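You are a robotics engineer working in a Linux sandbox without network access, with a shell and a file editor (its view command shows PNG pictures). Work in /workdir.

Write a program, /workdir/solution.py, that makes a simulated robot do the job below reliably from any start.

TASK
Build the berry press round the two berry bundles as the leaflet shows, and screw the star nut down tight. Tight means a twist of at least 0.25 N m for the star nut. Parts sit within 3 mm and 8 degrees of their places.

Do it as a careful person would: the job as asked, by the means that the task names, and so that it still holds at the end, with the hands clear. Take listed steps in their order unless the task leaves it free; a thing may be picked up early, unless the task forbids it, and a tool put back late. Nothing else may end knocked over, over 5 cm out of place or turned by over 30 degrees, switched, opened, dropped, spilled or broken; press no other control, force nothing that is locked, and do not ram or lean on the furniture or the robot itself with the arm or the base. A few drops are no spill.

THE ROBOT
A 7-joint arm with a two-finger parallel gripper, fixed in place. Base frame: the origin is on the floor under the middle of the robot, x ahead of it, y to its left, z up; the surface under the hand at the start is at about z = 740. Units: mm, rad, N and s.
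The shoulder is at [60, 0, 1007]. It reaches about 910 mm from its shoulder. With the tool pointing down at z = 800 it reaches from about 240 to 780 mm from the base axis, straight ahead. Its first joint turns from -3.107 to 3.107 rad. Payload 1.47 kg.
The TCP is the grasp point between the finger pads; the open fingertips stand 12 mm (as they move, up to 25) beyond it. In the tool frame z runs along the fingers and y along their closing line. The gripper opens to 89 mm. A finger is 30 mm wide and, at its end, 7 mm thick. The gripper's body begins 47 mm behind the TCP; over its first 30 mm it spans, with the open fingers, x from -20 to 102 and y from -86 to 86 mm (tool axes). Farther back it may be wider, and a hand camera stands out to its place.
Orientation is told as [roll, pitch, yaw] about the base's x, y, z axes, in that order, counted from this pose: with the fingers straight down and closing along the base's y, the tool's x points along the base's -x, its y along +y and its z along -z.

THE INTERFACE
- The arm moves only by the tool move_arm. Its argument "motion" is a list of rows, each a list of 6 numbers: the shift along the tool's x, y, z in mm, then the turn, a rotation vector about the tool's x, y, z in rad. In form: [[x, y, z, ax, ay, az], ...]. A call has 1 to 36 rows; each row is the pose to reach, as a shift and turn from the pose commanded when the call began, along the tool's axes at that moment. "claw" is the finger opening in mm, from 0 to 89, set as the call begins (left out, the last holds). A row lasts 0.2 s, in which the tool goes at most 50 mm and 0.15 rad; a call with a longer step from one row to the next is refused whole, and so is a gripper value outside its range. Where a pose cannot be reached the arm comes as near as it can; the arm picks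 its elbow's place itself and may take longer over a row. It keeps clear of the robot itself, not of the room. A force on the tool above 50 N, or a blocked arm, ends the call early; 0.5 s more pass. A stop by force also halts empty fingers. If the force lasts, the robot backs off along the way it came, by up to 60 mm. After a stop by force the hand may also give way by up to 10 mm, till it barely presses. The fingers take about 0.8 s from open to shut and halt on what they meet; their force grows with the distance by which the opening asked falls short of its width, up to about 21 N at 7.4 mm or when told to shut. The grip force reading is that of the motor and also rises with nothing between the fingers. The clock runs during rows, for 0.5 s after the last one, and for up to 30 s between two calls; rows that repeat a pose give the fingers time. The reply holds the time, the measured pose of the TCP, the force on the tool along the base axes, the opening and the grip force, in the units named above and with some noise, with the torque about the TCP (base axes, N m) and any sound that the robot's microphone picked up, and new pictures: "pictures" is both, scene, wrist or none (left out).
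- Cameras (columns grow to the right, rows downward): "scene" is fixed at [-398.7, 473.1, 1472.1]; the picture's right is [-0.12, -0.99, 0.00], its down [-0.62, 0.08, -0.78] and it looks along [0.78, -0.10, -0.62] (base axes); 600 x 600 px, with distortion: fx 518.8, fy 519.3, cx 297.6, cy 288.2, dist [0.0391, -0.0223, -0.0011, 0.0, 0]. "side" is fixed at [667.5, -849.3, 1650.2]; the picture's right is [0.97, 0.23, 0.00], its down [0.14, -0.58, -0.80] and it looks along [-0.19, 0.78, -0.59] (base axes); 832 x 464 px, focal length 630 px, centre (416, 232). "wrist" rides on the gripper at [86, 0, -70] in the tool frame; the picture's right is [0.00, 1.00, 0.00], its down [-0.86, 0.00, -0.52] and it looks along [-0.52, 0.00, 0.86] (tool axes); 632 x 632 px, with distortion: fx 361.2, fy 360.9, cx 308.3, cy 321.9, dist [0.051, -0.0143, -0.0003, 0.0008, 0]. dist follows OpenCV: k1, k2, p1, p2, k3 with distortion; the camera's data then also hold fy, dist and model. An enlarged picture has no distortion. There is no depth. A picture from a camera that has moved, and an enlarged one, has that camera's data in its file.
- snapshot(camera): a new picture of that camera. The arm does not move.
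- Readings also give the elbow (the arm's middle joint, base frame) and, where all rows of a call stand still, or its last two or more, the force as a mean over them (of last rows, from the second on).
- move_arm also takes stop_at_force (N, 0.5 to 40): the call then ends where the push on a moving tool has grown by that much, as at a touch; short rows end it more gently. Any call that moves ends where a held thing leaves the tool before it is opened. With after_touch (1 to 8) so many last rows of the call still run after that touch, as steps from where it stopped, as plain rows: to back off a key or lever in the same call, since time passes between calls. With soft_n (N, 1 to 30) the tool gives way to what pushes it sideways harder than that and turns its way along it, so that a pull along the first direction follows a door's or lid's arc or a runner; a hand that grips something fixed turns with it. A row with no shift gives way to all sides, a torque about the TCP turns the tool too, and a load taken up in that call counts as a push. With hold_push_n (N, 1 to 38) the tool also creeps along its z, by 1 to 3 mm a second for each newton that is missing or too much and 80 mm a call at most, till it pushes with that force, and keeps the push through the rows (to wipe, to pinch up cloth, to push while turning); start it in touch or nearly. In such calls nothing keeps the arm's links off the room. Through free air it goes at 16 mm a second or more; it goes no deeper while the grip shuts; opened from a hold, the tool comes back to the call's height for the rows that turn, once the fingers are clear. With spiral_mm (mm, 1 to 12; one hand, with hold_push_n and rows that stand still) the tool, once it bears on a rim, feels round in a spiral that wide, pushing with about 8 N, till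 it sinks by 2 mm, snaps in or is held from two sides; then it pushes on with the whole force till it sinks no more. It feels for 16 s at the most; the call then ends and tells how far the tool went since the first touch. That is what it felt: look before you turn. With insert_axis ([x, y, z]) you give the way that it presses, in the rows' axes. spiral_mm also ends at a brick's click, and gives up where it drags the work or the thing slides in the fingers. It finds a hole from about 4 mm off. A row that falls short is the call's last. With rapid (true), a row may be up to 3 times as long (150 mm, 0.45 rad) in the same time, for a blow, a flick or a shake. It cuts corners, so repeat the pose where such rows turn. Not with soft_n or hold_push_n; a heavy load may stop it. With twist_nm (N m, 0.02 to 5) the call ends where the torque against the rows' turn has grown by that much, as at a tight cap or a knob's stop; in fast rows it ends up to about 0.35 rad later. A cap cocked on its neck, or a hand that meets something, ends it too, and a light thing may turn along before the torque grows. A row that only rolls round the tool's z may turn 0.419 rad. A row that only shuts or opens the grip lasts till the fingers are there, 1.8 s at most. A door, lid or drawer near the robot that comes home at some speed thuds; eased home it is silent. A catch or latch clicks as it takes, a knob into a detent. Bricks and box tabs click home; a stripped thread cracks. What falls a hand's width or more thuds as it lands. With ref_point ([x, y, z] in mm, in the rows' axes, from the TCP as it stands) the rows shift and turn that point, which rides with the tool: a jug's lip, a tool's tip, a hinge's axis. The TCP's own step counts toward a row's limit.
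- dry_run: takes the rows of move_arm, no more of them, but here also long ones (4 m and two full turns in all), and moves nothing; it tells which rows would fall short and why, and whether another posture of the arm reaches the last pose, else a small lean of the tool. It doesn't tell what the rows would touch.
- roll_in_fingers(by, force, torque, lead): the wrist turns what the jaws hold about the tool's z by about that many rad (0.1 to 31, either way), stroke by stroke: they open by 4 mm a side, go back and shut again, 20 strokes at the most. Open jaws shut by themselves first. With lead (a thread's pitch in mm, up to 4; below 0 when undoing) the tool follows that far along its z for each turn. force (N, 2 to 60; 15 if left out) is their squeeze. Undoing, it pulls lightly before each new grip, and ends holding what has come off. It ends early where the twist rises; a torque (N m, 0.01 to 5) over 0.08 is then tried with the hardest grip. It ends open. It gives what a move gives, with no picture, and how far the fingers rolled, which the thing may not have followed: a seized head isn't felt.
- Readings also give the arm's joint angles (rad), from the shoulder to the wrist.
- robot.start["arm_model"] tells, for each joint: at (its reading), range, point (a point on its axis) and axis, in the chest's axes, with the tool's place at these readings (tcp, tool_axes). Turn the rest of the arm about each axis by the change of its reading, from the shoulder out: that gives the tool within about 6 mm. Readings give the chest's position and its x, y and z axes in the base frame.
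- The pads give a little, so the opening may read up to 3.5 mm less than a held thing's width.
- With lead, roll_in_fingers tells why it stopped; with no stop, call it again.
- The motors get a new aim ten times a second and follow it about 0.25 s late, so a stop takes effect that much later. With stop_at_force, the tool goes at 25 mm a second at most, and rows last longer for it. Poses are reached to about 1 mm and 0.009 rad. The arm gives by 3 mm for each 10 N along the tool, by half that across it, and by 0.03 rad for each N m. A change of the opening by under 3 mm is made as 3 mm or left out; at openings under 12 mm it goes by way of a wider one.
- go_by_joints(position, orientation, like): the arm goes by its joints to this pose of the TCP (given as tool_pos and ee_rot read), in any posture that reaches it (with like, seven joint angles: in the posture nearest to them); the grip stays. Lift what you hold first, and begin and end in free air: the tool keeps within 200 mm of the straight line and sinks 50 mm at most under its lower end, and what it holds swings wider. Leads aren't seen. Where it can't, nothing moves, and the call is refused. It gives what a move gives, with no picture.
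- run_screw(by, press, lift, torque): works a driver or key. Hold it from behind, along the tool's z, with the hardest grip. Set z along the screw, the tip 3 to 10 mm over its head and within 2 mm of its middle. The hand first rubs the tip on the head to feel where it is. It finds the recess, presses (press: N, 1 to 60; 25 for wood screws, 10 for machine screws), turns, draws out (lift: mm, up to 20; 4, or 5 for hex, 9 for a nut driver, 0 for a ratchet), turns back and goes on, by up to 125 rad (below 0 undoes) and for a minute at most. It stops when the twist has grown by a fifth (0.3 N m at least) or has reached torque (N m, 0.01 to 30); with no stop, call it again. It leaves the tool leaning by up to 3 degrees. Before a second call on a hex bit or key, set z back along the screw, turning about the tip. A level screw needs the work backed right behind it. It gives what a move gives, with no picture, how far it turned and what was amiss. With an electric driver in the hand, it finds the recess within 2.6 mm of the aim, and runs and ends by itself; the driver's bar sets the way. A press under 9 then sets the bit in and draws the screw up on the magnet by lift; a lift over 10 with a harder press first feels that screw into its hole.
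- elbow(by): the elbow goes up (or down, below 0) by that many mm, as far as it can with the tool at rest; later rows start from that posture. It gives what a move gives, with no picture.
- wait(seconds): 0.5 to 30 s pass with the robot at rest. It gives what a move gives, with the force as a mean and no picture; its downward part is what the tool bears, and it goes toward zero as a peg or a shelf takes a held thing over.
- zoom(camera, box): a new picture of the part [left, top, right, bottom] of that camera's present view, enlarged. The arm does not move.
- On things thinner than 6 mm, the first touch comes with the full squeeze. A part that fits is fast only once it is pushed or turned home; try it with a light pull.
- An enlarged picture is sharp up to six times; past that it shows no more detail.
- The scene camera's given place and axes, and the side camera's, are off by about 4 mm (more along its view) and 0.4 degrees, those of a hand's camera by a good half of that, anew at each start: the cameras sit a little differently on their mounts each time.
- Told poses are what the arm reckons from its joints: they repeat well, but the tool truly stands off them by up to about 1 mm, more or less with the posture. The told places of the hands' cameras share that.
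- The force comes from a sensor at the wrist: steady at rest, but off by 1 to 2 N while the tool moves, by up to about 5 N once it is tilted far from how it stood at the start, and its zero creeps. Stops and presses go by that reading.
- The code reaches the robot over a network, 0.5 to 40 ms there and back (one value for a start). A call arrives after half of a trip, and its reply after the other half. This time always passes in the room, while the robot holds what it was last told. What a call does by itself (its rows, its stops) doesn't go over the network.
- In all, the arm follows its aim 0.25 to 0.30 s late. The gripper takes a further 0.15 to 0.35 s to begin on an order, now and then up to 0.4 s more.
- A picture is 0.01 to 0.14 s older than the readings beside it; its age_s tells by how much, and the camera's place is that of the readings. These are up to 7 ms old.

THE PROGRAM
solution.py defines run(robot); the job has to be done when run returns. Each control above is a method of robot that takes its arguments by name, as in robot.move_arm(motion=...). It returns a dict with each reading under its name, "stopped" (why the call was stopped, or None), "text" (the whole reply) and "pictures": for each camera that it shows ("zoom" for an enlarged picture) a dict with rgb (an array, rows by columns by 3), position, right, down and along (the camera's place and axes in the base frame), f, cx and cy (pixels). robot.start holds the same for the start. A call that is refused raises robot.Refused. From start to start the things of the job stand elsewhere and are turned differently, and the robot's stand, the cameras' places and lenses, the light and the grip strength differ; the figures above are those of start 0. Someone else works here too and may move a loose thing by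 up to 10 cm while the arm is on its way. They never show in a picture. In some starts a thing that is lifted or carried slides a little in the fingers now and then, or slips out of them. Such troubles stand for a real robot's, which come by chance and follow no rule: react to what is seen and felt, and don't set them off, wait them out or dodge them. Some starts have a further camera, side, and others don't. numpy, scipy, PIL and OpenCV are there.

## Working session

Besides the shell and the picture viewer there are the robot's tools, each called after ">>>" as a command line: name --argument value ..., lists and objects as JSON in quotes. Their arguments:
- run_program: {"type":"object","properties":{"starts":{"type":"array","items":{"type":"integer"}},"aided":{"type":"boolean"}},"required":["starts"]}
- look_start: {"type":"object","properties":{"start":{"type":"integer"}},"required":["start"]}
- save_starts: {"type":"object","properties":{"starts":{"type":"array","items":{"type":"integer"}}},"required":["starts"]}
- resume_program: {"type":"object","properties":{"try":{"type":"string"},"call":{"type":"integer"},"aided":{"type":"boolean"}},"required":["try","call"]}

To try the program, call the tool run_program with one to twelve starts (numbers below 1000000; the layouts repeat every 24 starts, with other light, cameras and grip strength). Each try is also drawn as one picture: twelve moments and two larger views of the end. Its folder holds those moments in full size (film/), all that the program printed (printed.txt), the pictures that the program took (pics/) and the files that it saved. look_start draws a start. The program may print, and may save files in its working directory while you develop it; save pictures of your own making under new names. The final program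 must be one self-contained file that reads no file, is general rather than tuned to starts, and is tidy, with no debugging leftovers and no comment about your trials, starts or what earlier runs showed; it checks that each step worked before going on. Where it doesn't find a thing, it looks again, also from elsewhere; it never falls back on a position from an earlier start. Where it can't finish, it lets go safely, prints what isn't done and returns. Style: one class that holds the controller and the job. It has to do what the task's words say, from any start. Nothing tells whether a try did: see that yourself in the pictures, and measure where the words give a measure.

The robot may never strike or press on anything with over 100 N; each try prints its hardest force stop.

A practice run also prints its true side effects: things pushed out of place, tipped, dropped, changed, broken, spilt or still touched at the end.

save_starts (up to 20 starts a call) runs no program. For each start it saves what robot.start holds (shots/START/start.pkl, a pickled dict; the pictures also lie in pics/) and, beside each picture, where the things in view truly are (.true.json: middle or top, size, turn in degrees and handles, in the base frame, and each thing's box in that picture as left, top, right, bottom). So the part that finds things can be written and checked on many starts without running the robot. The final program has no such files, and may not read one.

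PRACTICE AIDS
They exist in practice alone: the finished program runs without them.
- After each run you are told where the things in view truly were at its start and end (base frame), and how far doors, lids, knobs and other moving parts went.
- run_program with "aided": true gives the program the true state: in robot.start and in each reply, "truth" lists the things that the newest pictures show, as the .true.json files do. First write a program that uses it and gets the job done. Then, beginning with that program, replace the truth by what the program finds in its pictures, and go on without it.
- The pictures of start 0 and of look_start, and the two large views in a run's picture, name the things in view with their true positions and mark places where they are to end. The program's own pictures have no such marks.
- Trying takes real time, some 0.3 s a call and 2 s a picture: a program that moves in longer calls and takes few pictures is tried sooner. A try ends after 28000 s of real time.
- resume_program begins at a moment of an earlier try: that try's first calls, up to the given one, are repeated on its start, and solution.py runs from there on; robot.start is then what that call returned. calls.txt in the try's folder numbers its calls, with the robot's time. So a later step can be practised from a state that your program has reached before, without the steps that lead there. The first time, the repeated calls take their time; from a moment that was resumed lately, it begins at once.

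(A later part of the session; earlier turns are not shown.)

```bash
cd /workdir && sed -n 800,1090p src/c_job.py
```

```text
        if direct and direct.cost < ways[0].cost + 3.5:
            return direct
        staged = self.staged_plan(part, part.pose, ways)
        if direct or staged:
            return direct if direct and (not staged or direct.cost < staged.cost + 2) else staged
        picks = self.picks(part, part.pose)
        for group in self.table_stops(part, nearest_lie(part.pose))[:4] if picks else []:
            for plan in self.ways_aside(part, picks, group):
                if self.staged_plan(part, pose_of(plan.way), ways):
                    return plan
        return self.direct_plan(part, part.pose, self.ways_in(part, place, np.inf))

    # ------------------------------------------------------------ handling

    def holding(self):
        return max(0.5 * self.grip_width, self.grip_width - 7) < self.opening < self.grip_width + 5

    def lose(self, part):
        part.last_pose, part.pose, self.held = part.pose, None, None

    def draw_clear(self):
        """Slides the held part out from under the base's tray, if it reaches under it."""
        points, tray, obstacles = points_of(self.held), points_of(self.base), self.obstacles(self.held)
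        tray, around = cKDTree(tray[tray[:, 2] > TABLE_Z + 12, :2]), cKDTree(obstacles)
        low = points[points[:, 2] < TABLE_Z + 17]
        outward = np.arctan2(*(self.held.pose - self.base.pose)[1::-1, 3])
        shifts = [apply(at(yaw=outward + turn), [length, 0, 1]) for length in range(0, 60, 5) for turn in (0, 0.5, -0.5, 1, -1)]
        shifts = [shift for shift in shifts if tray.query((low + shift)[:, :2])[0].min(initial=9) > 4]
        if not shifts or not shifts[0][:2].any():
            return True

        def room(shift):
            hand = self.clearance(shifted(self.tool, shift + 3 * UP), hand_boxes(self.opening), obstacles)
            return min(around.query(points + shift)[0].min(), hand, 4)

        return self.move(shifted(self.tool, max(shifts, key=room)), 4, stop_at_force=8)

    def lift(self):
        """Raises the held part straight up, clear of what it stood in or beside."""
        if not self.draw_clear():
            return False
        points, obstacles = apply(self.tool @ self.in_hand, POINTS[self.held.kind]), self.obstacles(self.held)
        beside = obstacles[cKDTree(points[:, :2]).query(obstacles[:, :2])[0] < 15]
        rise = max(30, beside[:, 2].max(initial=0) - points[:, 2].min() + 12)
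        rise = next((rise for rise in np.arange(rise, 30, -20) if self.reach(shifted(self.tool, UP * rise)) is not None), 30)
        return self.move(shifted(self.tool, UP * rise), 6)

    def pick(self, part, plan):
        """Takes the part; False if it was not where it was thought to be or the grip failed."""
        grip = plan.way.grip
        part.pose = part.pose @ plan.turn
        if not self.travel(part.pose @ grip.tool @ at(z=-65)):
            grip.cost += 2
            return False
        self.set_fingers(grip.width + PLAY)
        if not self.confirm(part):
            return False
        tool = part.pose @ grip.tool
        self.move(tool @ at(z=-45))
        if not self.move(tool, 5, stop_at_force=5):
            grip.cost += 1
        elif self.confirm(part):
            self.set_fingers(0)
            self.grip_width = grip.width
            self.trace('gripped', part, width=grip.width, opening=self.opening, force=self.reading['grasp_force'])
            if self.holding():
                self.held, self.in_hand = part, inv(self.tool) @ part.pose
                return True
            grip.cost += 1
            self.set_fingers(grip.width + PLAY)
        self.move(tool @ at(z=-65), 10)
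        return False

    def let_go(self):
        self.held.pose, self.held = self.tool @ self.in_hand, None
        self.set_fingers(self.grip_width + PLAY)
        self.move(self.tool @ at(z=-50), 12)

    def line_up(self, way):
        """Looks at the held part and at what is to take it; gives the pose that the part is to get."""
        if not way.support:
            self.measure_held()
            return way.place
        support = way.support
        points = points_of(support)
        view = self.measure_held(points[norm((points - apply(support.pose, way.place[:3, 3]))[:, :2], axis=1) < 70])
        match = fit([view], MESHES[support.kind], support.pose, [1, 1, 1, 0.002, 0.002, 0.01], self.near(support),
                    reaches=(1.5, 1, 0.7, 0.4, 0.3))
        self.trace('base', support, view, match.pose, quality=match.quality, off=untwist(inv(support.pose) @ match.pose))
        return (match.pose if match.quality > 0.5 else support.pose) @ way.place

    def can_finish(self, way, goal):
        """Whether the hand, with the part sitting as it does, has room and reach to bring it to the goal."""
        tool = shifted(goal, UP * way.drop) @ inv(self.in_hand)
        return (self.strain(tool, self.grip_width, self.obstacles(self.held), 0.3) is not None
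                and self.reach(tool, shifted(tool, UP * way.looks[0])) is not None)

    def lower(self, tool):
        """Lowers the held part to this pose; if it lands on the spindle's tip, it feels round for it with its hole."""
        if self.move(tool, 2.5, stop_at_force=5) or self.held.kind not in ('plate', 'block') or not self.holding():
            return
        if abs((inv(self.base.pose) @ self.tool @ self.in_hand)[2, 3] - SPINDLE_TOP) < 8:
            reply = self.robot.move_arm(motion=[[0.0] * 6] * 3, hold_push_n=4, spiral_mm=4, insert_axis=(-self.tool[2, :3]).tolist())
            self.note(reply)
            self.trace('note', self.held, left=(self.tool - tool)[:3, 3], force=self.reading['ft_force'], text=reply['text'][:400])
            self.move(shifted(self.tool, UP * (tool - self.tool)[2, 3]), 2.5, stop_at_force=5)

    def deliver(self, way):
        """Lines the held part up and lowers it until it is home; False if it is not."""
        goal = pose_of(way)

        def above(height):
            return shifted(goal, UP * height) @ inv(self.in_hand)

        if not self.travel(above(way.looks[0])):
            return False
        for nudge in (0, 2, -2):
            for height in way.looks:
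                if height != way.looks[0] and not self.move(above(height), 5, stop_at_force=5):
                    break
                if not self.holding():
                    return False
                goal = shifted(self.line_up(way), nudge * unit(self.tool[:3, 0] * [1, 1, 0]))
                if not self.can_finish(way, goal):
                    self.move(shifted(self.tool, UP * (way.looks[0] - height)), 8)
                    return False
                if np.abs(untwist(inv(self.tool) @ above(height)) / [1, 1, 4, 0.02, 0.02, 0.02]).max() > 0.5:
                    self.move(above(height), 5, rest=1)
            else:
                self.lower(above(way.drop))
                self.trace('lowered', self.held, left=(self.tool - above(way.drop))[:3, 3], force=self.reading['ft_force'])
                if (self.tool - above(0))[2, 3] < max(8, way.drop + 2.5):
                    return self.holding()
            if not self.holding():
                return False
            self.move(shifted(self.tool, UP * (above(way.looks[0]) - self.tool)[2, 3]), 8)
        return False

    def set_down(self):
        """Puts the held part on a free spot; failing that, lowers it until it touches."""
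        part = self.held
        part.pose = self.tool @ self.in_hand
        grip = Record(tool=inv(self.in_hand), width=self.grip_width)
        hold = [Record(grip=grip, turn=at(), joints=np.array(self.reading['joint angles']), cost=0)]
        groups = self.stops(part) + self.table_stops(part, nearest_lie(part.pose))
        options = filter(None, (self.ways_aside(part, hold, group) for group in groups))
        delivered = any(self.holding() and self.deliver(plans[0].way) for plans in islice(options, 2))
        if not delivered and self.holding():
            self.move(shifted(self.tool, UP * (TABLE_Z - apply(self.tool @ self.in_hand, POINTS[part.kind])[:, 2].min())),
                      5, stop_at_force=4)
        self.let_go()

    def in_place(self, part, place):
        """Whether the part's pose agrees with its place."""
        errors = np.array([untwist(inv(self.base.pose @ place @ at(z=20)) @ part.pose @ turn @ at(z=20)) for turn in alike(part.kind)])
        limits = [3, 3, 3, 0.06, 0.06, 0.3 if part.kind == 'plate' else 0.1]
        return bool((np.abs(errors) < limits).all(1).any())

    def seated(self, part, place):
        """Looks whether a part that has just been let go sits in its place."""
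        part.pose = self.base.pose @ place
        view = self.look(points_of(part), 20)
        match = self.best_fit(part, [view], [part.pose], [0.7, 0.7, 2, 0.02, 0.02, 0.08])
        self.trace('seated', part, view, match.pose, quality=match.quality, off=untwist(inv(part.pose) @ match.pose))
        part.pose = match.pose
        return match.quality > 0.55 and self.in_place(part, place)

    def start_thread(self):
        """Turns the held nut on the spindle under a light push; True if it then withstands a light pull."""
        self.move(shifted(self.tool, -8 * UP), 0.4, stop_at_force=3)
        angles = np.arange(0.15, min(2.7 - self.reading['joint angles'][6], 5.4), 0.15)
        self.note(self.robot.move_arm(motion=[[0, 0, 0, 0, 0, float(angle)] for angle in angles], hold_push_n=4,
                                      twist_nm=0.2, ref_point=self.in_hand[:3, 3].tolist()))
        pressed = self.tool
        self.trace('turned', self.held, h=(self.tool @ self.in_hand)[2, 3] - TABLE_Z, angle=angles[-1], moment=self.reading['moment'])
        self.move(shifted(pressed, 5 * UP), 0.4, stop_at_force=6)
        self.trace('pulled', self.held, rise=(self.tool - pressed)[2, 3], force=self.reading['ft_force'])
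        if (self.tool - pressed)[2, 3] > 2.5:
            return False
        self.note(self.robot.move_arm(motion=[[0.0] * 6] * 6, hold_push_n=1))
        return True

    def tighten(self):
        """Turns the nut down until it stands still under more than the twist asked for."""
        for _ in range(8):
            reply = self.robot.roll_in_fingers(by=4 * np.pi, lead=THREAD_PITCH, torque=1.4 * TIGHT)
            self.note(reply)
            self.trace('rolled', None, by=reply['fingers rolled'], z=self.tool[2, 3] - TABLE_Z, stopped=reply['stopped'])
            if 'torque' in str(reply['stopped']) and abs(reply['fingers rolled']) < 0.3:
                return True
        return False

    # ------------------------------------------------------------ the job

    def locate(self, part):
        if part.pose is not None and not self.inspect(part):
            self.lose(part)
        if part.pose is None and not self.search(part):
            raise RuntimeError(f'the {part.kind} is not to be found')

    def attempt(self, part, place):
        """Takes the part to its place, or to a stop on the way; True once it is in its place."""
        self.locate(part)
        if part.kind != 'nut' and self.in_place(part, place):
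            return True
        plan = self.plan(part, place)
        self.trace('plan', part, plan=plan and [plan.way.grip.tool, plan.way.grip.width, plan.way.support and plan.way.support.kind, plan.way.drop, plan.cost])
        if plan is None and part.put_off:
            raise RuntimeError(f'the {part.kind} cannot be gripped')
        part.put_off = plan is None
        if part.put_off or not self.pick(part, plan):
            return False
        final = plan.way.support is self.base
        if self.lift() and self.deliver(plan.way):
            if part.kind != 'nut' or not final:
                self.let_go()
                return final and self.seated(part, plan.way.place)
            if self.start_thread():
                self.held = None
                return True
        if self.holding():
            plan.way.grip.cost += 1
            self.set_down()
        else:
            part.pose = self.tool @ self.in_hand
            self.lose(part)
        return False

    def count_placed(self, kind):
        return sum(thing.kind == kind and thing.place is not None for thing in self.things)

    def fit_next(self, kind):
        taken = [thing.place for thing in self.things if thing.place is not None]
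        place = next(place for place in KINDS[kind].places if not any(place is other for other in taken))
        loose = [thing for thing in self.things if thing.kind == kind and thing.place is None]
        for _ in range(12):
            for part in self.things:
                if part.pose is None:
                    self.locate(part)
            part = min(loose, key=lambda part: (part.put_off, abs(part.pose[2, 2]) < 0.9, norm(part.pose[:3, 3] - self.shoulder)))
            if self.attempt(part, place):
                part.pose, part.place, part.views = self.base.pose @ place, place, []
                return
        raise RuntimeError(f'the {kind} does not go into its place')

    def survey(self):
        views = self.find_base()
        self.find_table(views)
        self.find_leaflet(views)
        self.calibrate(views)
        self.find_parts(views)

    def build(self):
        for kind, info in KINDS.items():
            while self.count_placed(kind) < len(info.places):
                self.fit_next(kind)
        tight = self.tighten()
        self.move(self.tool @ at(z=-70), 12)
        if not tight:
            raise RuntimeError('the nut does not get tight')

    def give_up(self, reason):
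        """Puts down what the hand holds, draws the hand back and tells what is left to do."""
        try:
            if self.held and self.holding():
                self.set_down()
            self.move(shifted(self.tool, 60 * UP), 10, stop_at_force=8)
        except self.robot.Refused as refusal:
            print(f'The hand could not be drawn back: {refusal}')
        missing = [kind for kind, info in KINDS.items() if self.count_placed(kind) < len(info.places)]
        print(f'Not finished: {reason}. Still to do: ' + ''.join(f'{kind}, ' for kind in missing) + 'tightening the nut.')

    def work(self):
        try:
            self.survey()
            self.build()
        except (RuntimeError, self.robot.Refused) as reason:
            self.give_up(reason)
        else:
            print('The press is built and the star nut is tight.')


def run(robot):
    PressBuilder(robot).work()
```

```bash
cd /workdir && cat src/a_geo.py src/b_vis.py
```

```text
"""Builds the berry press in the leaflet's order and screws the star nut tight.

The hand camera finds the parts by colour and outline and measures them by fitting their shapes to the
edges in its pictures. Grips and routes are chosen by checking a model of the hand against those shapes.
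Units are mm, rad and N. A pose is a 4 x 4 matrix; a part's origin is the middle of its underside.
"""
from itertools import islice, product
from types import SimpleNamespace as Record

import cv2
import numpy as np
from numpy.linalg import inv, norm
from scipy.optimize import least_squares
from scipy.spatial import cKDTree
from scipy.spatial.transform import Rotation

UP = np.array([0.0, 0.0, 1.0])
FINGERS_DOWN = np.diag([-1.0, 1.0, -1.0, 1.0])


# ---------------------------------------------------------------- poses

def twist(vector):
    """The pose made of a shift and a rotation vector."""
    pose = np.eye(4)
    pose[:3, :3] = Rotation.from_rotvec(vector[3:]).as_matrix()
    pose[:3, 3] = vector[:3]
    return pose


def untwist(pose):
    return np.r_[pose[:3, 3], Rotation.from_matrix(pose[:3, :3]).as_rotvec()]


def at(x=0.0, y=0.0, z=0.0, yaw=0.0):
    return twist([x, y, z, 0, 0, yaw])


def pitched(angle):
    return twist([0, 0, 0, 0, angle, 0])


def rolled(angle):
    return twist([0, 0, 0, angle, 0, 0])


def shifted(pose, by):
    return at(*by) @ pose


def apply(pose, points):
    return np.asarray(points, float) @ pose[:3, :3].T + pose[:3, 3]


def yaw_of(pose):
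    return np.arctan2(pose[1, 0], pose[0, 0])


def wrapped(angle):
    return (angle + np.pi) % (2 * np.pi) - np.pi


def unit(vectors):
    return vectors / (norm(vectors, axis=-1, keepdims=True) + 1e-12)


# ---------------------------------------------------------------- shapes

def lathe(profile, sides=40, centre=(0, 0)):
    """Rings of a body of revolution; the profile (radius, height) runs up its outside."""
    angles = np.arange(sides) * 2 * np.pi / sides
    return np.array([np.c_[centre[0] + r * np.cos(angles), centre[1] + r * np.sin(angles), np.full(sides, z)]
                     for r, z in profile])


def prism(outline, profile, yaw=0.0):
    """Rings of a closed prism over a counter-clockwise outline; the profile holds (inset, height)."""
    outline = np.array(outline, float)
    inward = unit(np.roll(outline, -1, 0) - outline) @ [[0, 1], [-1, 0]]
    mitre = inward + np.roll(inward, 1, 0)
    mitre /= (mitre * inward).sum(1)[:, None]
    rings = [np.c_[outline + inset * mitre, np.full(len(outline), z)] for inset, z in profile]
    caps = [np.tile(ring.mean(0), (len(outline), 1)) for ring in (rings[0], rings[-1])]
    return apply(at(yaw=yaw), [caps[0], *rings, caps[1]])


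def rectangle(x0, x1, y0, y1):
    return [(x0, y0), (x1, y0), (x1, y1), (x0, y1)]


def mirrored(half):
    """A counter-clockwise outline from its half at positive y."""
    return half + [(x, -y) for x, y in half[::-1]]


def box(x0, x1, y0, y1, z0, z1, yaw=0.0):
    return prism(rectangle(x0, x1, y0, y1), [(0, z0), (0, z1)], yaw)


def rounded_box(length, width, height, x=0.0):
    """A box that stands on the origin, or at x, with its edges rounded by 2 mm."""
    arc = [(2 * np.cos(a) - 2, 2 * np.sin(a) - 2) for a in np.linspace(0, np.pi / 2, 5)]
    outline = mirrored([(x + length / 2 + c, width / 2 + s) for c, s in arc]
                       + [(x - length / 2 - s, width / 2 + c) for c, s in arc])
    half = [(-0.97 * s, -c) for c, s in arc]
    return prism(outline, half + [(inset, height - z) for inset, z in half[::-1]])


def solid(*bodies, smooth=False):
    """A mesh: faces as three corners and a normal, edges as two ends and the normals on either side."""
    faces, edges = [], []
    for a in bodies:
        b = np.roll(a, -1, 1)
        normal = unit(np.cross(b[1:] - a[:-1], a[1:] - b[:-1]))
        faces += [np.stack([a[:-1], b[:-1], b[1:], normal], 2), np.stack([a[:-1], b[1:], a[1:], normal], 2)]
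        edges += [np.stack([a[1:-1], b[1:-1], normal[:-1], normal[1:]], 2),
                  np.stack([a[:-1], a[1:], normal, np.roll(normal, 1, 1)], 2)]
    faces, edges = (np.concatenate([block.reshape(-1, 4, 3) for block in blocks]) for blocks in (faces, edges))
    area = norm(np.cross(faces[:, 1] - faces[:, 0], faces[:, 2] - faces[:, 0]), axis=1)
    edges = edges[norm(edges[:, 1] - edges[:, 0], axis=1) > 0.2]
    creases = ((edges[:, 2] * edges[:, 3]).sum(1) < 0.86) & (not smooth)
    return Record(faces=faces[area > 1e-6], edges=edges, creases=creases)


def moved(mesh, pose):
    faces, edges = mesh.faces @ pose[:3, :3].T, mesh.edges @ pose[:3, :3].T
    faces[:, :3] += pose[:3, 3]
    edges[:, :2] += pose[:3, 3]
    return Record(faces=faces, edges=edges, creases=mesh.creases)


def surface_points(mesh, gap):
    """Points on the mesh, about a gap apart, its corners among them."""
    points = [mesh.faces[:, :3].reshape(-1, 3)]
    for a, b, c, _ in mesh.faces:
        count = int(max(norm(b - a), norm(c - a), norm(c - b)) / gap) + 1
        u, v = np.nonzero(np.add.outer(np.arange(count + 1), np.arange(count + 1)) <= count)
        points.append(a + (np.outer(u, b - a) + np.outer(v, c - a)) / count)
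    points = np.concatenate(points)
    return points[np.unique(np.round(points / gap), axis=0, return_index=True)[1]]


def base_mesh():
    def decagon(profile):
        return lathe([(apothem / np.cos(np.pi / 10), z) for apothem, z in profile], 10)

    tray = lathe([(87, 17), (87, 33.5), (84, 33.5), (84, 22), (0, 22)], 48)
    outer = decagon([(64, 22), (64, 40), (60, 40), (58.5, 37), (58.5, 22)])
    inner = decagon([(45.5, 22), (45.5, 37), (44, 40), (42, 40), (40.5, 37), (40.5, 22)])
    wedges = [prism(mirrored([(59.8, 4.25), (47.4, 0.2)]), [(-1.5, 22), (-1.5, 37), (0, 40)], k * np.pi / 5)
              for k in range(10)]
    rib = prism(rectangle(-46, 46, -6.5, 6.5), [(0, 22), (0, 31.5), (3.5, 34.5)])
    spindle = lathe([(6, 22), (6, 166), (4, 168), (0, 168)], 24)
    feet = [box(70, 104, -13, 13, 0, 4, k * 2 * np.pi / 3) for k in range(3)]
    spout = prism(mirrored([(107, 9), (86, 15)]), [(0, 18), (0, 24)], np.pi)
    return solid(tray, outer, inner, rib, spindle, spout, *wedges, *feet)


def hoop_mesh(profile):
    return solid(lathe(profile, 56), rounded_box(22, 16, 14, 73), rounded_box(22, 16, 14, -73))


def nut_mesh():
    lobes = [lathe([(0, 0), (4.3, 0), (5.5, 1.2), (5.5, 15.8), (4.3, 17), (0, 17)], 12, 18.4 * at(yaw=k * np.pi / 3)[:2, 0])
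             for k in range(6)]
    return solid(lathe([(6.3, 0), (18, 0), (18, 18), (17, 19), (6.3, 19), (6.3, 0)], 30), *lobes)


def bundle_mesh():
    outline = np.array(mirrored([(14.1, 4.7), (12.8, 11.6), (9.7, 19.8), (2, 27.1), (-7.7, 27.5), (-13.2, 23.7), (-14.4, 8.7)]))

    def ring(scale, z):
        return np.c_[(outline - [1.5, 0]) * scale + [1.5, 0], np.full(len(outline), z)]

    half = [(0, 0), (0.81, 0), (1, 5.3), (1, 18.8), (0.93, 24), (1, 29.2)]
    body = np.array([ring(scale, z) for scale, z in half + [(scale, 72 - z) for scale, z in half[::-1]]])
    ties = [prism(ring(0.955, 0)[:, :2], [(-np.sin(a), z - np.cos(a)) for a in np.linspace(0, np.pi, 5)]) for z in (24, 48)]
    return solid(body, *ties, smooth=True)


MESHES = {
    'base': base_mesh(),
    'leaflet': solid(apply(rolled(np.pi / 2), prism([(0, 0), (145, 0), (145, 263)], [(0, -209), (0, 209)]))),
    'rack': solid(box(-105, 105, -24, 24, 0, 26)),
    'bundle': bundle_mesh(),
    'stave': solid(prism(rectangle(-6, 6, -12, 12), [(2.5, 0), (0, 4), (0, 96), (2.5, 100)])),
    'black hoop': hoop_mesh([(60.5, 0), (63.5, 0), (63.5, 14), (60.5, 14), (60.5, 0)]),
    'top hoop': hoop_mesh([(60.5, 0), (63.5, 0), (63.5, 16), (62.5, 17), (50, 17), (50, 14), (60.5, 14), (60.5, 0)]),
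    'plate': solid(lathe([(6.7, 0), (43.5, 0), (43.5, 13.2), (42.7, 14), (17, 14), (17, 39.2), (16.2, 40), (6.7, 40),
                          (6.7, 0)])),
    'block': solid(rounded_box(70, 28, 22), lathe([(6.52, 22), (6.52, 22.02), (6.5, 22.02)], 20)),
    'nut': nut_mesh(),
}


def finger_tip(opening):
    """How far the finger tips stand beyond the TCP."""
    return np.sqrt(55 ** 2 - (opening / 2 - 9) ** 2) - 29.9


def hand_boxes(opening):
    """The hand as boxes (x0, x1, y0, y1, z0, z1) in the tool frame; the two finger pads come first."""
    half, tip = opening / 2, finger_tip(opening)
    finger = [(16, 0, 7, 40, 0), (9, 7, 13, 46, 8), (14, -4, 10, 62, 40), (7, 13, 20, 70, 40), (7, 20, 27, 75, 46),
              (7, 27, 37, 85, 53), (7, 37, 47, 95, 58)]
    boxes = [(-x, x, *sorted((side * (half + y0), side * (half + y1))), tip - back, tip - front)
             for x, y0, y1, back, front in finger for side in (1, -1)]
    return np.array(boxes + [(-20, 28, -51, 51, -80, -47), (-39, 37, -51, 51, -150, -80), (-56, -32, -17, 17, -119, -82),
                             (76, 108, -14, 14, -100, -64), (35, 80, -14, 14, -128, -92), (-48, 48, -48, 48, -300, -150)])


# ---------------------------------------------------------------- pictures

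def project(view, points):
    local = apply(inv(view.camera), points)
    return view.focal * local[..., :2] / np.maximum(local[..., 2:], 1.0) + view.centre


def on_level(view, pixels, z):
    """Where the rays through these pixels meet the level z."""
    flat = (np.asarray(pixels, float) - view.centre) / view.focal
    rays = np.concatenate([flat, np.ones_like(flat[..., :1])], -1) @ view.camera[:3, :3].T
    return view.camera[:3, 3] + rays * (z - view.camera[2, 3]) / np.minimum(rays[..., 2:], -1e-3)


def sampled(image, pixels, border=cv2.BORDER_CONSTANT):
    pixels = pixels.astype(np.float32)
    return cv2.remap(image, pixels[..., 0], pixels[..., 1], cv2.INTER_LINEAR, borderMode=border)


def facing(faces, eye):
    return faces[((eye - faces[:, 0]) * faces[:, 3]).sum(1) > 0]


def filled(triangles, shape):
    mask = np.zeros(shape, np.uint8)
    for triangle in np.round(np.clip(triangles, -2e4, 2e4) * 8).astype(np.int32):
        cv2.fillConvexPoly(mask, triangle, 1, cv2.LINE_8, 3)
    return mask


def silhouette(view, faces):
    faces = facing(faces, view.camera[:3, 3])[:, :3]
    ahead = (apply(inv(view.camera), faces)[..., 2] > 1).all(1)
    return filled(project(view, faces[ahead]), view.tone.shape[:2])


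def hidden(eye, points, faces):
    """Which of the points lie behind a face."""
    faces = facing(faces, eye)
    a, b, c = (faces[:, k] - eye for k in range(3))
    rays = points - eye
    face, point = np.nonzero((np.cross(a, b) @ rays.T < 0) & (np.cross(b, c) @ rays.T < 0) & (np.cross(c, a) @ rays.T < 0))
    share = (a[face] * faces[face, 3]).sum(1) / (rays[point] * faces[face, 3]).sum(1)
    result = np.zeros(len(points), bool)
    result[point[(1 - share) * norm(rays[point], axis=1) > 0.4]] = True
    return result


def visible_edges(mesh, eye, blockers, gap=2.0):
    """Points on the outline and the creases that the eye sees, with their directions."""
    a, b, left, right = (mesh.edges[:, k] for k in range(4))
    sees_left, sees_right = ((eye - a) * left).sum(1) > 0, ((eye - a) * right).sum(1) > 0
    shown = np.nonzero((sees_left != sees_right) | (sees_left & mesh.creases))[0]
    counts = np.maximum(1, np.round(norm(b - a, axis=1)[shown] / gap)).astype(int)
    edge = np.repeat(shown, counts)
    share = (np.arange(len(edge)) - np.repeat(np.cumsum(counts) - counts, counts) + 0.5) / np.repeat(counts, counts)
    points = a[edge] + (b - a)[edge] * share[:, None]
    free = ~hidden(eye, points, np.concatenate([mesh.faces, blockers]))
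    return points[free], unit(b - a)[edge][free]


def match_edges(view, mesh, blockers, reach):
    """Pairs the mesh's edges with the picture's: points, directions across, gaps, weights and tolerances."""
    eye = view.camera[:3, 3]
    points, along = visible_edges(mesh, eye, blockers)
    pixels = project(view, points)
    inside = ((pixels > 4) & (pixels < np.array(view.tone.shape[1::-1]) - 5)).all(1)
    points, along, pixels = points[inside], along[inside], pixels[inside]
    if not len(points):
        return points, along, np.zeros(0), np.zeros(0), np.zeros(0)
    across = unit(np.cross(along, points - eye))
    tangent = unit(project(view, points + 0.1 * along) - pixels)
    normal = tangent @ [[0, 1], [-1, 0]]
    scale = ((project(view, points + 0.1 * across) - pixels) * normal).sum(1) / 0.1
    width = np.maximum(reach * np.abs(scale), 1.0)[:, None]
    span = int(3 * np.median(width)) + 4
    steps = np.arange(-span, span + 1)
    line = pixels[:, None] + steps[None, :, None] * normal[:, None]
    tone = sum(sampled(view.tone, line + side * tangent[:, None], cv2.BORDER_REPLICATE) for side in (-2, 0, 2)) / 3
    slope = norm(tone[:, 2:] - tone[:, :-2], axis=2) / 2
    crest = (slope[:, 1:-1] >= slope[:, :-2]) & (slope[:, 1:-1] > slope[:, 2:])
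    merit = crest * np.minimum(slope[:, 1:-1], 0.15) ** 0.7 * np.exp(-0.5 * (steps[2:-2] / width) ** 2)
    row, best = np.arange(len(points)), merit.argmax(1)
    before, peak, after = (slope[row, best + k] for k in range(3))
    offset = steps[2:-2][best] + np.clip(0.5 * (before - after) / np.minimum(before - 2 * peak + after, -1e-9), -0.5, 0.5)
    weight = np.clip((peak - 0.008) / 0.03, 0, 1) * (merit[row, best] > 0)
    return points, across, offset / scale, weight, np.maximum(0.5, 1.2 / np.abs(scale))


def fit(views, mesh, pose, spread, blockers, frame=None, reaches=(2, 1.2, 0.7, 0.4, 0.3)):
    """Moves a mesh onto the edges in the views, within a spread of shifts and turns in the given frame."""
    frame = pose if frame is None else frame
    spread = np.array(spread, float) + 1e-7
    state = np.zeros(6)
    for reach in reaches:
        pivot = frame @ twist(state * spread)
        shape = moved(mesh, pivot @ inv(frame) @ pose)
        found = [match_edges(view, shape, np.concatenate([view.hand, blockers]), reach) for view in views]
        points, across, gaps, weights, limits = (np.concatenate(items) for items in zip(*found))
        rows = np.c_[across @ frame[:3, :3], np.cross(points - pivot[:3, 3], across) @ frame[:3, :3]] * spread
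        change = np.zeros(6)
        for _ in range(8):
            trust = 4 * weights / (1 + ((rows @ change - gaps) / (reach * limits)) ** 2)
            change = np.linalg.solve((rows.T * trust) @ rows + np.eye(6), (rows.T * trust) @ gaps - state)
        state += change
    hits = np.split(weights * (np.abs(rows @ change - gaps) < limits), np.cumsum([len(item[0]) for item in found])[:-1])
    shares = [share.sum() / (len(share) + 5) for share in hits]
    return Record(pose=frame @ twist(state * spread) @ inv(frame) @ pose, quality=np.mean(shares), latest=shares[-1])


def align(view, mesh, poses, blockers, shifts):
    """Of these poses, each tried at these shifts, the one whose edges lie best on the picture's."""
    slope = np.abs(cv2.Sobel(view.tone, -1, 1, 0)) + np.abs(cv2.Sobel(view.tone, -1, 0, 1))
    slope = cv2.GaussianBlur(np.minimum(norm(slope, axis=2) / 8, 0.05), (0, 0), 1.5)
    points, _ = visible_edges(moved(mesh, poses[0]), view.camera[:3, 3], np.concatenate([view.hand, blockers]))
    points = apply(inv(poses[0]), points[::len(points) // 400 + 1])
    if not len(points):
        return poses[0]
    merit = np.array([sampled(slope, project(view, apply(pose, points) + shifts[:, None])).mean(1) for pose in poses])
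    best, shift = np.unravel_index(merit.argmax(), merit.shape)
    return shifted(poses[best], shifts[shift])


def lattice(axes, *spans, step=0.8):
    """Shifts along the given axes (columns), up to a span to either side."""
    return np.array(list(product(*(np.arange(-span, span + 0.01, step) for span in spans)))) @ axes.T


# Shades of each colour from lit to dark, as log red/green, log blue/green and log green over the table's.
SHADES = {
    'table': [(0, 0, 0.2), (0, 0, -0.35)],
    'paper': [(-0.025, 0.095, 0.35), (-0.02, 0.09, -0.2)],
    'purple': [(0.40, 0.37, -0.4), (0.50, 0.30, -1.2), (0.40, 0.20, -1.5), (0.22, 0.14, -0.8)],
    'brown': [(0.12, 0.09, -0.35), (0.22, -0.02, -0.5), (0.31, -0.12, -0.9), (0.37, -0.20, -1.3), (0.24, -0.12, -1.4)],
    'tan': [(0.15, -0.14, 0.05), (0.17, -0.17, -0.4), (0.23, -0.30, -0.85)],
    'red': [(0.12, 0.18, -0.2), (0.40, 0.16, -0.6), (0.70, 0.11, -1.05), (1.0, 0.03, -1.5), (1.5, -0.05, -2.5)],
    'black': [(0, 0.12, -0.9), (0.01, 0.02, -0.75), (0.03, -0.02, -1.8)],
    'grey': [(-0.095, 0.19, 0.3), (-0.09, 0.17, -0.2), (-0.035, 0.05, -0.6)],
}


def tint_of(rgb):
    red, green, blue = cv2.split(np.log(cv2.GaussianBlur(rgb.astype(np.float32), (0, 0), 1.0) + 6))
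    return np.dstack([red - green, blue - green, green])


def likeness(tint, colours):
    """From -1 to 1: how much more the tints look like one of these colours than like any other."""
    scale = np.array([0.035, 0.035, 0.25], np.float32)
    own, other = np.full(tint.shape[:-1], 99.0, np.float32), np.full(tint.shape[:-1], 5.0, np.float32)
    for colour, shades in SHADES.items():
        shades = np.array(shades, np.float32) / scale
        nearest = own if colour in colours else other
        for first, run in zip(shades, np.diff(shades, axis=0)):
            offset = tint / scale - first
            offset -= np.clip(offset @ run / (run @ run), 0, 1)[..., None] * run
            np.minimum(nearest, norm(offset, axis=-1) + (0 if colour in (*colours, 'table') else 1.5), out=nearest)
    return np.clip((other - own) / 1.5, -1, 1)


def level_grid(centre, half, step):
    """A square of points on the level of its centre; columns run along x and rows along y."""
    line = np.arange(-round(half / step), round(half / step) + 1) * step
    x, y = np.meshgrid(line, line)
    return np.dstack([x, y, 0 * x]) + centre


def evidence(view, grid, colours):
    """The likeness on a grid; zero where the view has nothing to tell."""
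    pixels = project(view, grid)
    return likeness(sampled(view.tint, pixels), colours) * sampled(view.open, pixels)


def outline_search(views, mesh, colours, poses, radius, step):
    """Slides the outlines of a mesh over the views; the poses share one place. Gives score and best pose."""
    corners = [apply(pose, mesh.faces[:, :3]) for pose in poses]
    centre = (corners[0].min((0, 1)) + corners[0].max((0, 1))) / 2
    reach = round(radius / step)
    scores = np.zeros((len(poses), 2 * reach + 1, 2 * reach + 1), np.float32)
    rim = np.ones((2 * round(4 / step) + 1,) * 2, np.uint8)
    for view in views:
        eye = view.camera[:3, 3]
        cast = [(eye + (c - eye) * (eye[2] - centre[2]) / np.maximum(eye[2] - c[..., 2:], 20) - centre)[..., :2] / step
                for c in corners]
        half = min(int(np.abs(cast).max()) + len(rim), 250)
        seen = evidence(view, level_grid(centre, (half + reach) * step, step), colours)
        if not seen.any():
            continue
        for score, triangles in zip(scores, cast):
            inside = filled(triangles + half, (2 * half + 1,) * 2)
            around = cv2.dilate(inside, rim) - inside
            score += cv2.matchTemplate(seen, inside / np.float32(inside.sum() + 1), cv2.TM_CCORR)
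            score -= cv2.matchTemplate(np.maximum(seen, 0), around / np.float32(around.sum() + 1), cv2.TM_CCORR)
    best, row, column = np.unravel_index(scores.argmax(), scores.shape)
    return scores.max(), shifted(poses[best], [(column - reach) * step, (row - reach) * step, 0])


def tumble_search(views, votes, points, spot):
    """Poses, in any attitude above a spot, at which the points fall on high votes in all the views; the best first."""
    random = np.random.default_rng(0)
    centre = (points.min(0) + points.max(0)) / 2
    points = random.choice(points, 120) - centre

    def scores(turns, places):
        placed = points @ turns.as_matrix().transpose(0, 2, 1) + places[:, None]
        seen = np.array([sampled(vote, project(view, placed)) for view, vote in zip(views, votes)])
        return (seen.min(0) + seen.mean(0)).mean(1) - np.maximum(spot[2] - placed[..., 2].min(1), 0) / 10

    turns = Rotation.from_quat(random.normal(size=(8000, 4)))
    places = spot + random.uniform([-50, -50, 5], [50, 50, 80], (8000, 3))
    best = np.argsort(-scores(turns, places))[:50]
    for size in 12 * 0.75 ** np.arange(10):
        steps = random.normal(0, size, (5000, 6)) * (np.arange(5000) % 100 > 0)[:, None]
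        turns = Rotation.from_rotvec(steps[:, 3:] / 35) * turns[np.repeat(best, 100)]
        places = places[np.repeat(best, 100)] + steps[:, :3]
        score = scores(turns, places)
        best = score.reshape(50, 100).argmax(1) + 100 * np.arange(50)
    return [twist(np.r_[places[k], turns[k].as_rotvec()]) @ at(*-centre) for k in best[np.argsort(-score[best])]]
```

```bash
cd /workdir && grep -n -E '^#(5[0-9]|6[0-9]|7[0-9]|8[0-9]) ' runs/017_start17/trace.txt | cut -c1-230; echo; grep -n -E '^#(41[0-9]|42[0-9]|46[0-9]|47[0-9]|48[0-9]) ' runs/017_start22/trace.txt | cut -c1-230; ls runs/017_start17 | head -30
```

```text
20:#53 t87 confirm bundle quality=0.95 mean=0.95 | err [0.06 -0.34 0.12] yaw -0 tilt 0/0
21:#54 t89 gripped bundle width=56 opening=56.00 force=22.00
22:#58 t95 held bundle quality=0.94 tried=[0.94] slid=[0.1 0.5 0.5 | -0.1 0.2 -0.4] | err [0.32 -0.52 -0.19] yaw 1 tilt 0/0
23:#58 t95 base base quality=0.79 off=[0.4 0.1 0.0 | -0.0 -0.0 -0.5]
26:#73 t119 found bundle quality=0.88 share=0.71 <571 390 763 y134 t0> | err [0.17 -0.93 0.50] yaw -0 tilt 0/0
27:#76 t130 inspect bundle quality=0.95 share=0.81 <571 390 762 y133 t0> | err [-0.05 -0.56 0.35] yaw -1 tilt 0/0
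29:#79 t133 inspect bundle quality=0.94 share=0.97 <383 669 740 y-39 t0> | err [0.48 -0.54 0.14] yaw -0 tilt 0/0
30:#79 t133 plan bundle plan=[<0 0 71 y90 t10> 28.60 None 0.00 1.50]
31:#83 t141 confirm bundle quality=0.97 mean=0.96 | err [0.32 -0.61 -0.15] yaw -0 tilt 0/0
32:#87 t145 confirm bundle quality=0.94 mean=0.95 | err [0.50 -0.56 0.22] yaw -0 tilt 0/0
33:#88 t146 gripped bundle width=28.60 opening=30.00 force=23.00

181:#410 t755 confirm plate quality=0.93 mean=0.96 | err [-0.30 -0.03 -0.09] yaw -44 tilt 0/0
182:#411 t756 gripped plate width=34 opening=32.90 force=27.90
183:#416 t762 held plate quality=0.86 tried=[0.86 0.85 0.85 0.85] slid=[1.0 0.4 1.0 | -0.0 0.0 0.1] | err [-0.24 -0.29 -0.40] yaw -44 tilt 0/0
184:#416 t762 base base quality=0.66 off=[-0.2 0.0 0.1 | -0.0 -0.0 0.2]
186:#418 t770 lowered plate left=[-0.03 -0.10 25.18] force=[-0.90 -0.60 0.90]
187:#421 t774 held plate quality=0.88 tried=[0.88 0.88 0.89 0.89] slid=[0.4 0.2 0.4 | 0.2 -2.3 0.2] | err [-0.66 -0.21 -0.57] yaw -45 tilt 2/2
188:#421 t774 base base quality=0.68 off=[-0.0 0.0 0.1 | -0.0 -0.0 0.2]
190:#424 t786 note plate left=[-0.25 -1.81 2.48] force=[-0.70 -1.20 -0.60] text=time: 786.5
202:#425 t787 lowered plate left=[0.05 -1.51 0.18] force=[-0.40 -1.00 -1.10]
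203:#429 t791 seated plate quality=0.96 off=[-0.5 -0.2 -0.3 | 0.0 -0.1 1.3] | err [-0.29 -0.49 -0.53] yaw -44 tilt 0/0
217:#461 t838 confirm nut quality=0.95 mean=0.94
218:#465 t843 confirm nut quality=0.92 mean=0.94
219:#466 t844 gripped nut width=43 opening=43.30 force=28.10
222:#481 t864 found nut quality=0.88 share=0.66 <642 105 739 y11 t1>
223:#484 t873 inspect nut quality=0.96 share=0.79 <641 105 740 y12 t1>
224:#484 t873 plan nut plan=[<0 0 28 y180 t0> 43 base 0.00 1.13]
225:#488 t879 confirm nut quality=0.94 mean=0.93
calls.txt
film
film.png
o0009.jpg
o0024.jpg
o0028.jpg
o0032.jpg
o0039.jpg
o0046.jpg
o0049.jpg
o0053.jpg
o0058.jpg
o0073.jpg
o0076.jpg
o0079.jpg
o0083.jpg
o0087.jpg
o0092.jpg
o0099.jpg
o0103.jpg
o0107.jpg
o0114.jpg
o0118.jpg
o0124.jpg
o0127.jpg
o0131.jpg
o0135.jpg
o0140.jpg
o0144.jpg
o0150.jpg
```

```bash
cd /workdir && cat dev/lib.py dev/debug.py dev/build.py dev/m_all.py dev/tile.py
```

```text
import sys,pickle,json,glob,time
exec(''.join(open(f'/workdir/src/{n}.py').read() for n in ('a_geo','b_vis','c_job')))
CALL0=0;STATE='';OFFLINE=1
exec(open('/workdir/dev/debug.py').read())
def load(run,n):
    """-> (builder in that state, view)"""
    d=pickle.load(open(f'/workdir/runs/{run}/v{n:04d}.pkl','rb')); b=builder(d['state']); b.tool=d['tool']; b.opening=d['opening']; rgb=d['rgb']
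    v=Record(rgb=rgb,camera=d['camera'],focal=d['focal'],centre=d['centre'],tone=cv2.GaussianBlur(np.log(rgb.astype(np.float32)+20),(0,0),0.8),tint=tint_of(rgb)-b.table_tint,open=np.ones(rgb.shape[:2],np.float32),truth=d['truth'],n=n)
    v.hand=moved(solid(*[box(*x) for x in hand_boxes(b.opening)[:15]]),b.tool).faces; b.look=lambda *a,**k:v; b.robot=Record(n=n,t=0,truth=d['truth'])
    return b,v
def builder(state):
    if isinstance(state,str): state=open('/workdir/runs/'+state,'rb').read()
    b=Debug.__new__(Debug); d=pickle.loads(state); d.pop('lens_'); vars(b).update(d); b.robot=Record(n=0,t=0,truth=None)
    for t in b.things: t.last_pose=getattr(t,'last_pose',None); t.views=[]; t.put_off=getattr(t,'put_off',False)
    return b
def overlay(v,meshes,k=1,blockers=np.zeros((0,4,3)),gap=1.0):
    im=cv2.resize(np.ascontiguousarray(v.rgb[:,:,::-1]),None,fx=k,fy=k,interpolation=cv2.INTER_CUBIC)
    for m in meshes:
        P,_=visible_edges(m,v.camera[:3,3],blockers,gap)
        for u,w in (project(v,P)+.5)*k-.5:
            if 0<=u<im.shape[1]-1 and 0<=w<im.shape[0]-1: im[int(round(w)):int(round(w))+2,int(round(u)):int(round(u))+2]=(0,255,0)
    return im
def sheet(ims,cols,size=None,out='/workdir/dev/t.png'):
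    if size: ims=[cv2.resize(i,(size,size),interpolation=cv2.INTER_AREA) for i in ims]
    ims=list(ims)
    while len(ims)%cols: ims.append(ims[0]*0)
    cv2.imwrite(out,np.vstack([np.hstack(ims[k:k+cols]) for k in range(0,len(ims),cols)]))
def truth(s):
    out={}
    for f in glob.glob(f'/workdir/shots/{s%24}/pics/*.true.json'):
        for t in json.load(open(f))['things']:
            if t['name'] in NAMES: out[(t['name'],*t['centre'])]=(NAMES[t['name']],at(t['centre'][0],t['centre'][1],t['foot_top_z'][0],np.radians(t['yaw'])))
    return list(out.values())

def resting(kind, lie, spot):
    points = apply(lie, POINTS[kind])
    return shifted(lie, np.r_[spot[:2] - (points.min(0) + points.max(0))[:2] / 2, TABLE_Z - points[:, 2].min()])


import pickle, time, base64, traceback, builtins
def print(*a, **k):
    k.pop('flush', None)
    if CALL0 is None or __name__ == '__main__' and 'OFFLINE' in globals(): return builtins.print(*a, **k)
    with open('trace.txt', 'a') as f: builtins.print(*a, file=f, **k)
np.set_printoptions(suppress=True, linewidth=220, precision=2)
NAMES = {'berry bundle': 'bundle', 'oak stave': 'stave', 'black hoop': 'black hoop', 'rimmed top hoop': 'top hoop', 'pressing plate': 'plate', 'pressing block': 'block'}
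def short(v):
    if isinstance(v, (float, np.floating)): return f'{v:.2f}'
    if isinstance(v, np.ndarray) and v.shape == (6,): return '[%.1f %.1f %.1f | %.1f %.1f %.1f]' % (*v[:3], *np.degrees(v[3:]))
    if isinstance(v, np.ndarray) and v.shape == (4, 4): return '<%.0f %.0f %.0f y%.0f t%.0f>' % (*v[:3, 3], np.degrees(yaw_of(v)), np.degrees(np.arccos(np.clip(abs(v[2, 2]), 0, 1))))
    if isinstance(v, (list, tuple, np.ndarray)): return '[' + ' '.join(short(x) for x in v) + ']'
    if isinstance(v, Record): return '{' + ' '.join(f'{k}={short(x)}' for k, x in vars(v).items() if x is not None and not (k == 'grip' and hasattr(v, 'drop')) and k not in ('turn',)) + '}'
    return str(v)
class Counted:
    def __init__(s, robot): s.r = robot; s.n = CALL0; s.start = robot.start; s.Refused = robot.Refused; s.truth = None; s.t = 0
    def __getattr__(s, name):
        def call(**kw):
            s.n += 1
            try: r = getattr(s.r, name)(**kw)
            except s.Refused as e: print(f'  #{s.n} REFUSED', name, str(e)[:200]); raise
            if r.get('truth'): s.truth = r['truth']
            s.t = r.get('time', s.t)
            if r.get('stopped'): print(f'  #{s.n} STOP', name, str(r['stopped'])[:150], r.get('ft_force'))
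            for k in r:
                if 'sound' in k or 'hear' in k: print(f'  #{s.n} SOUND', r[k])
            if name == 'roll_in_fingers' and 'fingers rolled' not in r:
                print('KEYS', list(r)); r['fingers rolled'] = float(r['text'].split('fingers rolled:')[1].split()[0])
            return r
        return call
class Debug(PressBuilder):
    shots = 0
    def view_of(self, picture):
        v = super().view_of(picture); v.rgb = picture['rgb']; return v
    def look(self, *a, **k):
        v = super().look(*a, **k); self.shots += 1; v.n = self.robot.n; v.tool = self.tool; v.opening = self.opening
        pickle.dump(dict(rgb=v.rgb, camera=v.camera, focal=v.focal, centre=v.centre, tool=self.tool, opening=self.opening, state=self.state(), truth=self.robot.truth), open(f'v{v.n:04d}.pkl', 'wb'))
        return v
    def state(self):
        keep = [(t, getattr(t, 'views', [])) for t in self.things]
        for t, _ in keep: t.views = []
        try: return self.state_()
        finally:
            for t, v in keep: t.views = v
    def state_(self):
        return pickle.dumps({k: v for k, v in vars(self).items() if k not in ('robot', 'reading', 'lens', 'tool', 'opening')} | dict(lens_=(self.lens.focal, self.lens.centre)))
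    def trace(self, tag, thing=None, view=None, pose=None, **named):
        line = f'#{self.robot.n} t{self.robot.t:.0f} {tag} {thing.kind if thing else ""} ' + ' '.join(f'{k}={short(v)}' for k, v in named.items())
        if view is not None and pose is not None:
            if tag in ('inspect', 'found', 'surveyed'): line += ' ' + short(pose)
            if self.robot.truth and thing.kind in NAMES.values():
                mid = apply(pose, UP * MESHES[thing.kind].faces[:, :3, 2].max() / 2)
                c = [t for t in self.robot.truth if NAMES.get(t['name']) == thing.kind]
                if c:
                    t = min(c, key=lambda t: norm(mid - t['centre'])); line += f" | err {short(mid - t['centre'])} yaw {np.degrees(wrapped(2*(yaw_of(pose)-np.radians(t['yaw'])))/2 if thing.kind != 'bundle' else wrapped(yaw_of(pose)-np.radians(t['yaw']))):.0f} tilt {t['tilt']}/{np.degrees(np.arccos(np.clip(pose[2, 2], -1, 1))):.0f}"
            im = getattr(view, 'im', None)
            if im is None: im = view.im = np.ascontiguousarray(view.rgb[:, :, ::-1]); cv2.putText(im, f'{view.n} {tag}', (4, 18), 0, .6, (0, 255, 255), 2)
            P, _ = visible_edges(moved(MESHES[thing.kind], pose), view.camera[:3, 3], np.concatenate([view.hand, self.near(thing, pose[:3, 3])]), 1.5)
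            for u, w in project(view, P): cv2.circle(im, (int(round(np.clip(u, -9, 999))), int(round(np.clip(w, -9, 999)))), 1 if tag != 'base' else 0, (0, 255, 0) if tag != 'base' else (255, 255, 0), -1)
            cv2.imwrite(f'o{view.n:04d}.jpg', im)
        print(line, flush=True)
    def fit_next(self, kind):
        open(f's{self.robot.n:04d}.pkl', 'wb').write(self.state()); print(f'== #{self.robot.n} {kind} cpu {time.process_time():.0f}')
        return super().fit_next(kind)
def run(robot):
    r = Counted(robot)
    if STATE:
        b = Debug.__new__(Debug); d = pickle.loads(base64.b64decode(STATE)); f, c = d.pop('lens_'); vars(b).update(d); b.robot = r
        b.lens = Record(focal=f, centre=c, tone=np.zeros((632, 632, 3))); b.note(robot.start)
    else:
        b = Debug(r)
    try: main(b); builtins.print('DONE')
    except Exception as e: print(traceback.format_exc()); builtins.print('FAILED', repr(e))
    open('s_end.pkl', 'wb').write(b.state())
"""build.py final | build.py MAINFILE [try call]"""
import sys,base64
src=''.join(open(f'/workdir/src/{n}.py').read() for n in ('a_geo','b_vis','c_job'))
if sys.argv[1]!='final':
    state,call='',0
    if len(sys.argv)>2:
        call=int(sys.argv[3]); state=base64.b64encode(open(f'/workdir/runs/{sys.argv[2]}/'+(sys.argv[4] if len(sys.argv)>4 else f's{call:04d}.pkl'),'rb').read()).decode()
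    src+=open('/workdir/dev/debug.py').read()+f'\nSTATE={state!r}\nCALL0={call}\n'+open(sys.argv[1]).read()
open('/workdir/solution.py','w').write(src)
def main(b):
    if not STATE: b.survey(); print('mount', short(untwist(b.mount)), 'base', untwist(b.base.pose)[[0,1,2]], np.degrees(yaw_of(b.base.pose)))
    b.build()
import sys,cv2,numpy as np
out=sys.argv[1]; cols=int(sys.argv[2]); size=int(sys.argv[3]); ims=[]
for f in sys.argv[4:]:
    im=cv2.imread(f); h,w=im.shape[:2]; k=size/max(h,w)
    im=cv2.resize(im,(int(w*k),int(h*k)),interpolation=cv2.INTER_AREA if k<1 else cv2.INTER_CUBIC)
    c=np.zeros((size,size,3),np.uint8); c[:im.shape[0],:im.shape[1]]=im
    cv2.putText(c,f.split('/')[-1][:24],(4,16),0,0.5,(0,255,255),1); ims.append(c)
while len(ims)%cols: ims.append(np.zeros((size,size,3),np.uint8))
cv2.imwrite(out,np.vstack([np.hstack(ims[k:k+cols]) for k in range(0,len(ims),cols)]))
```

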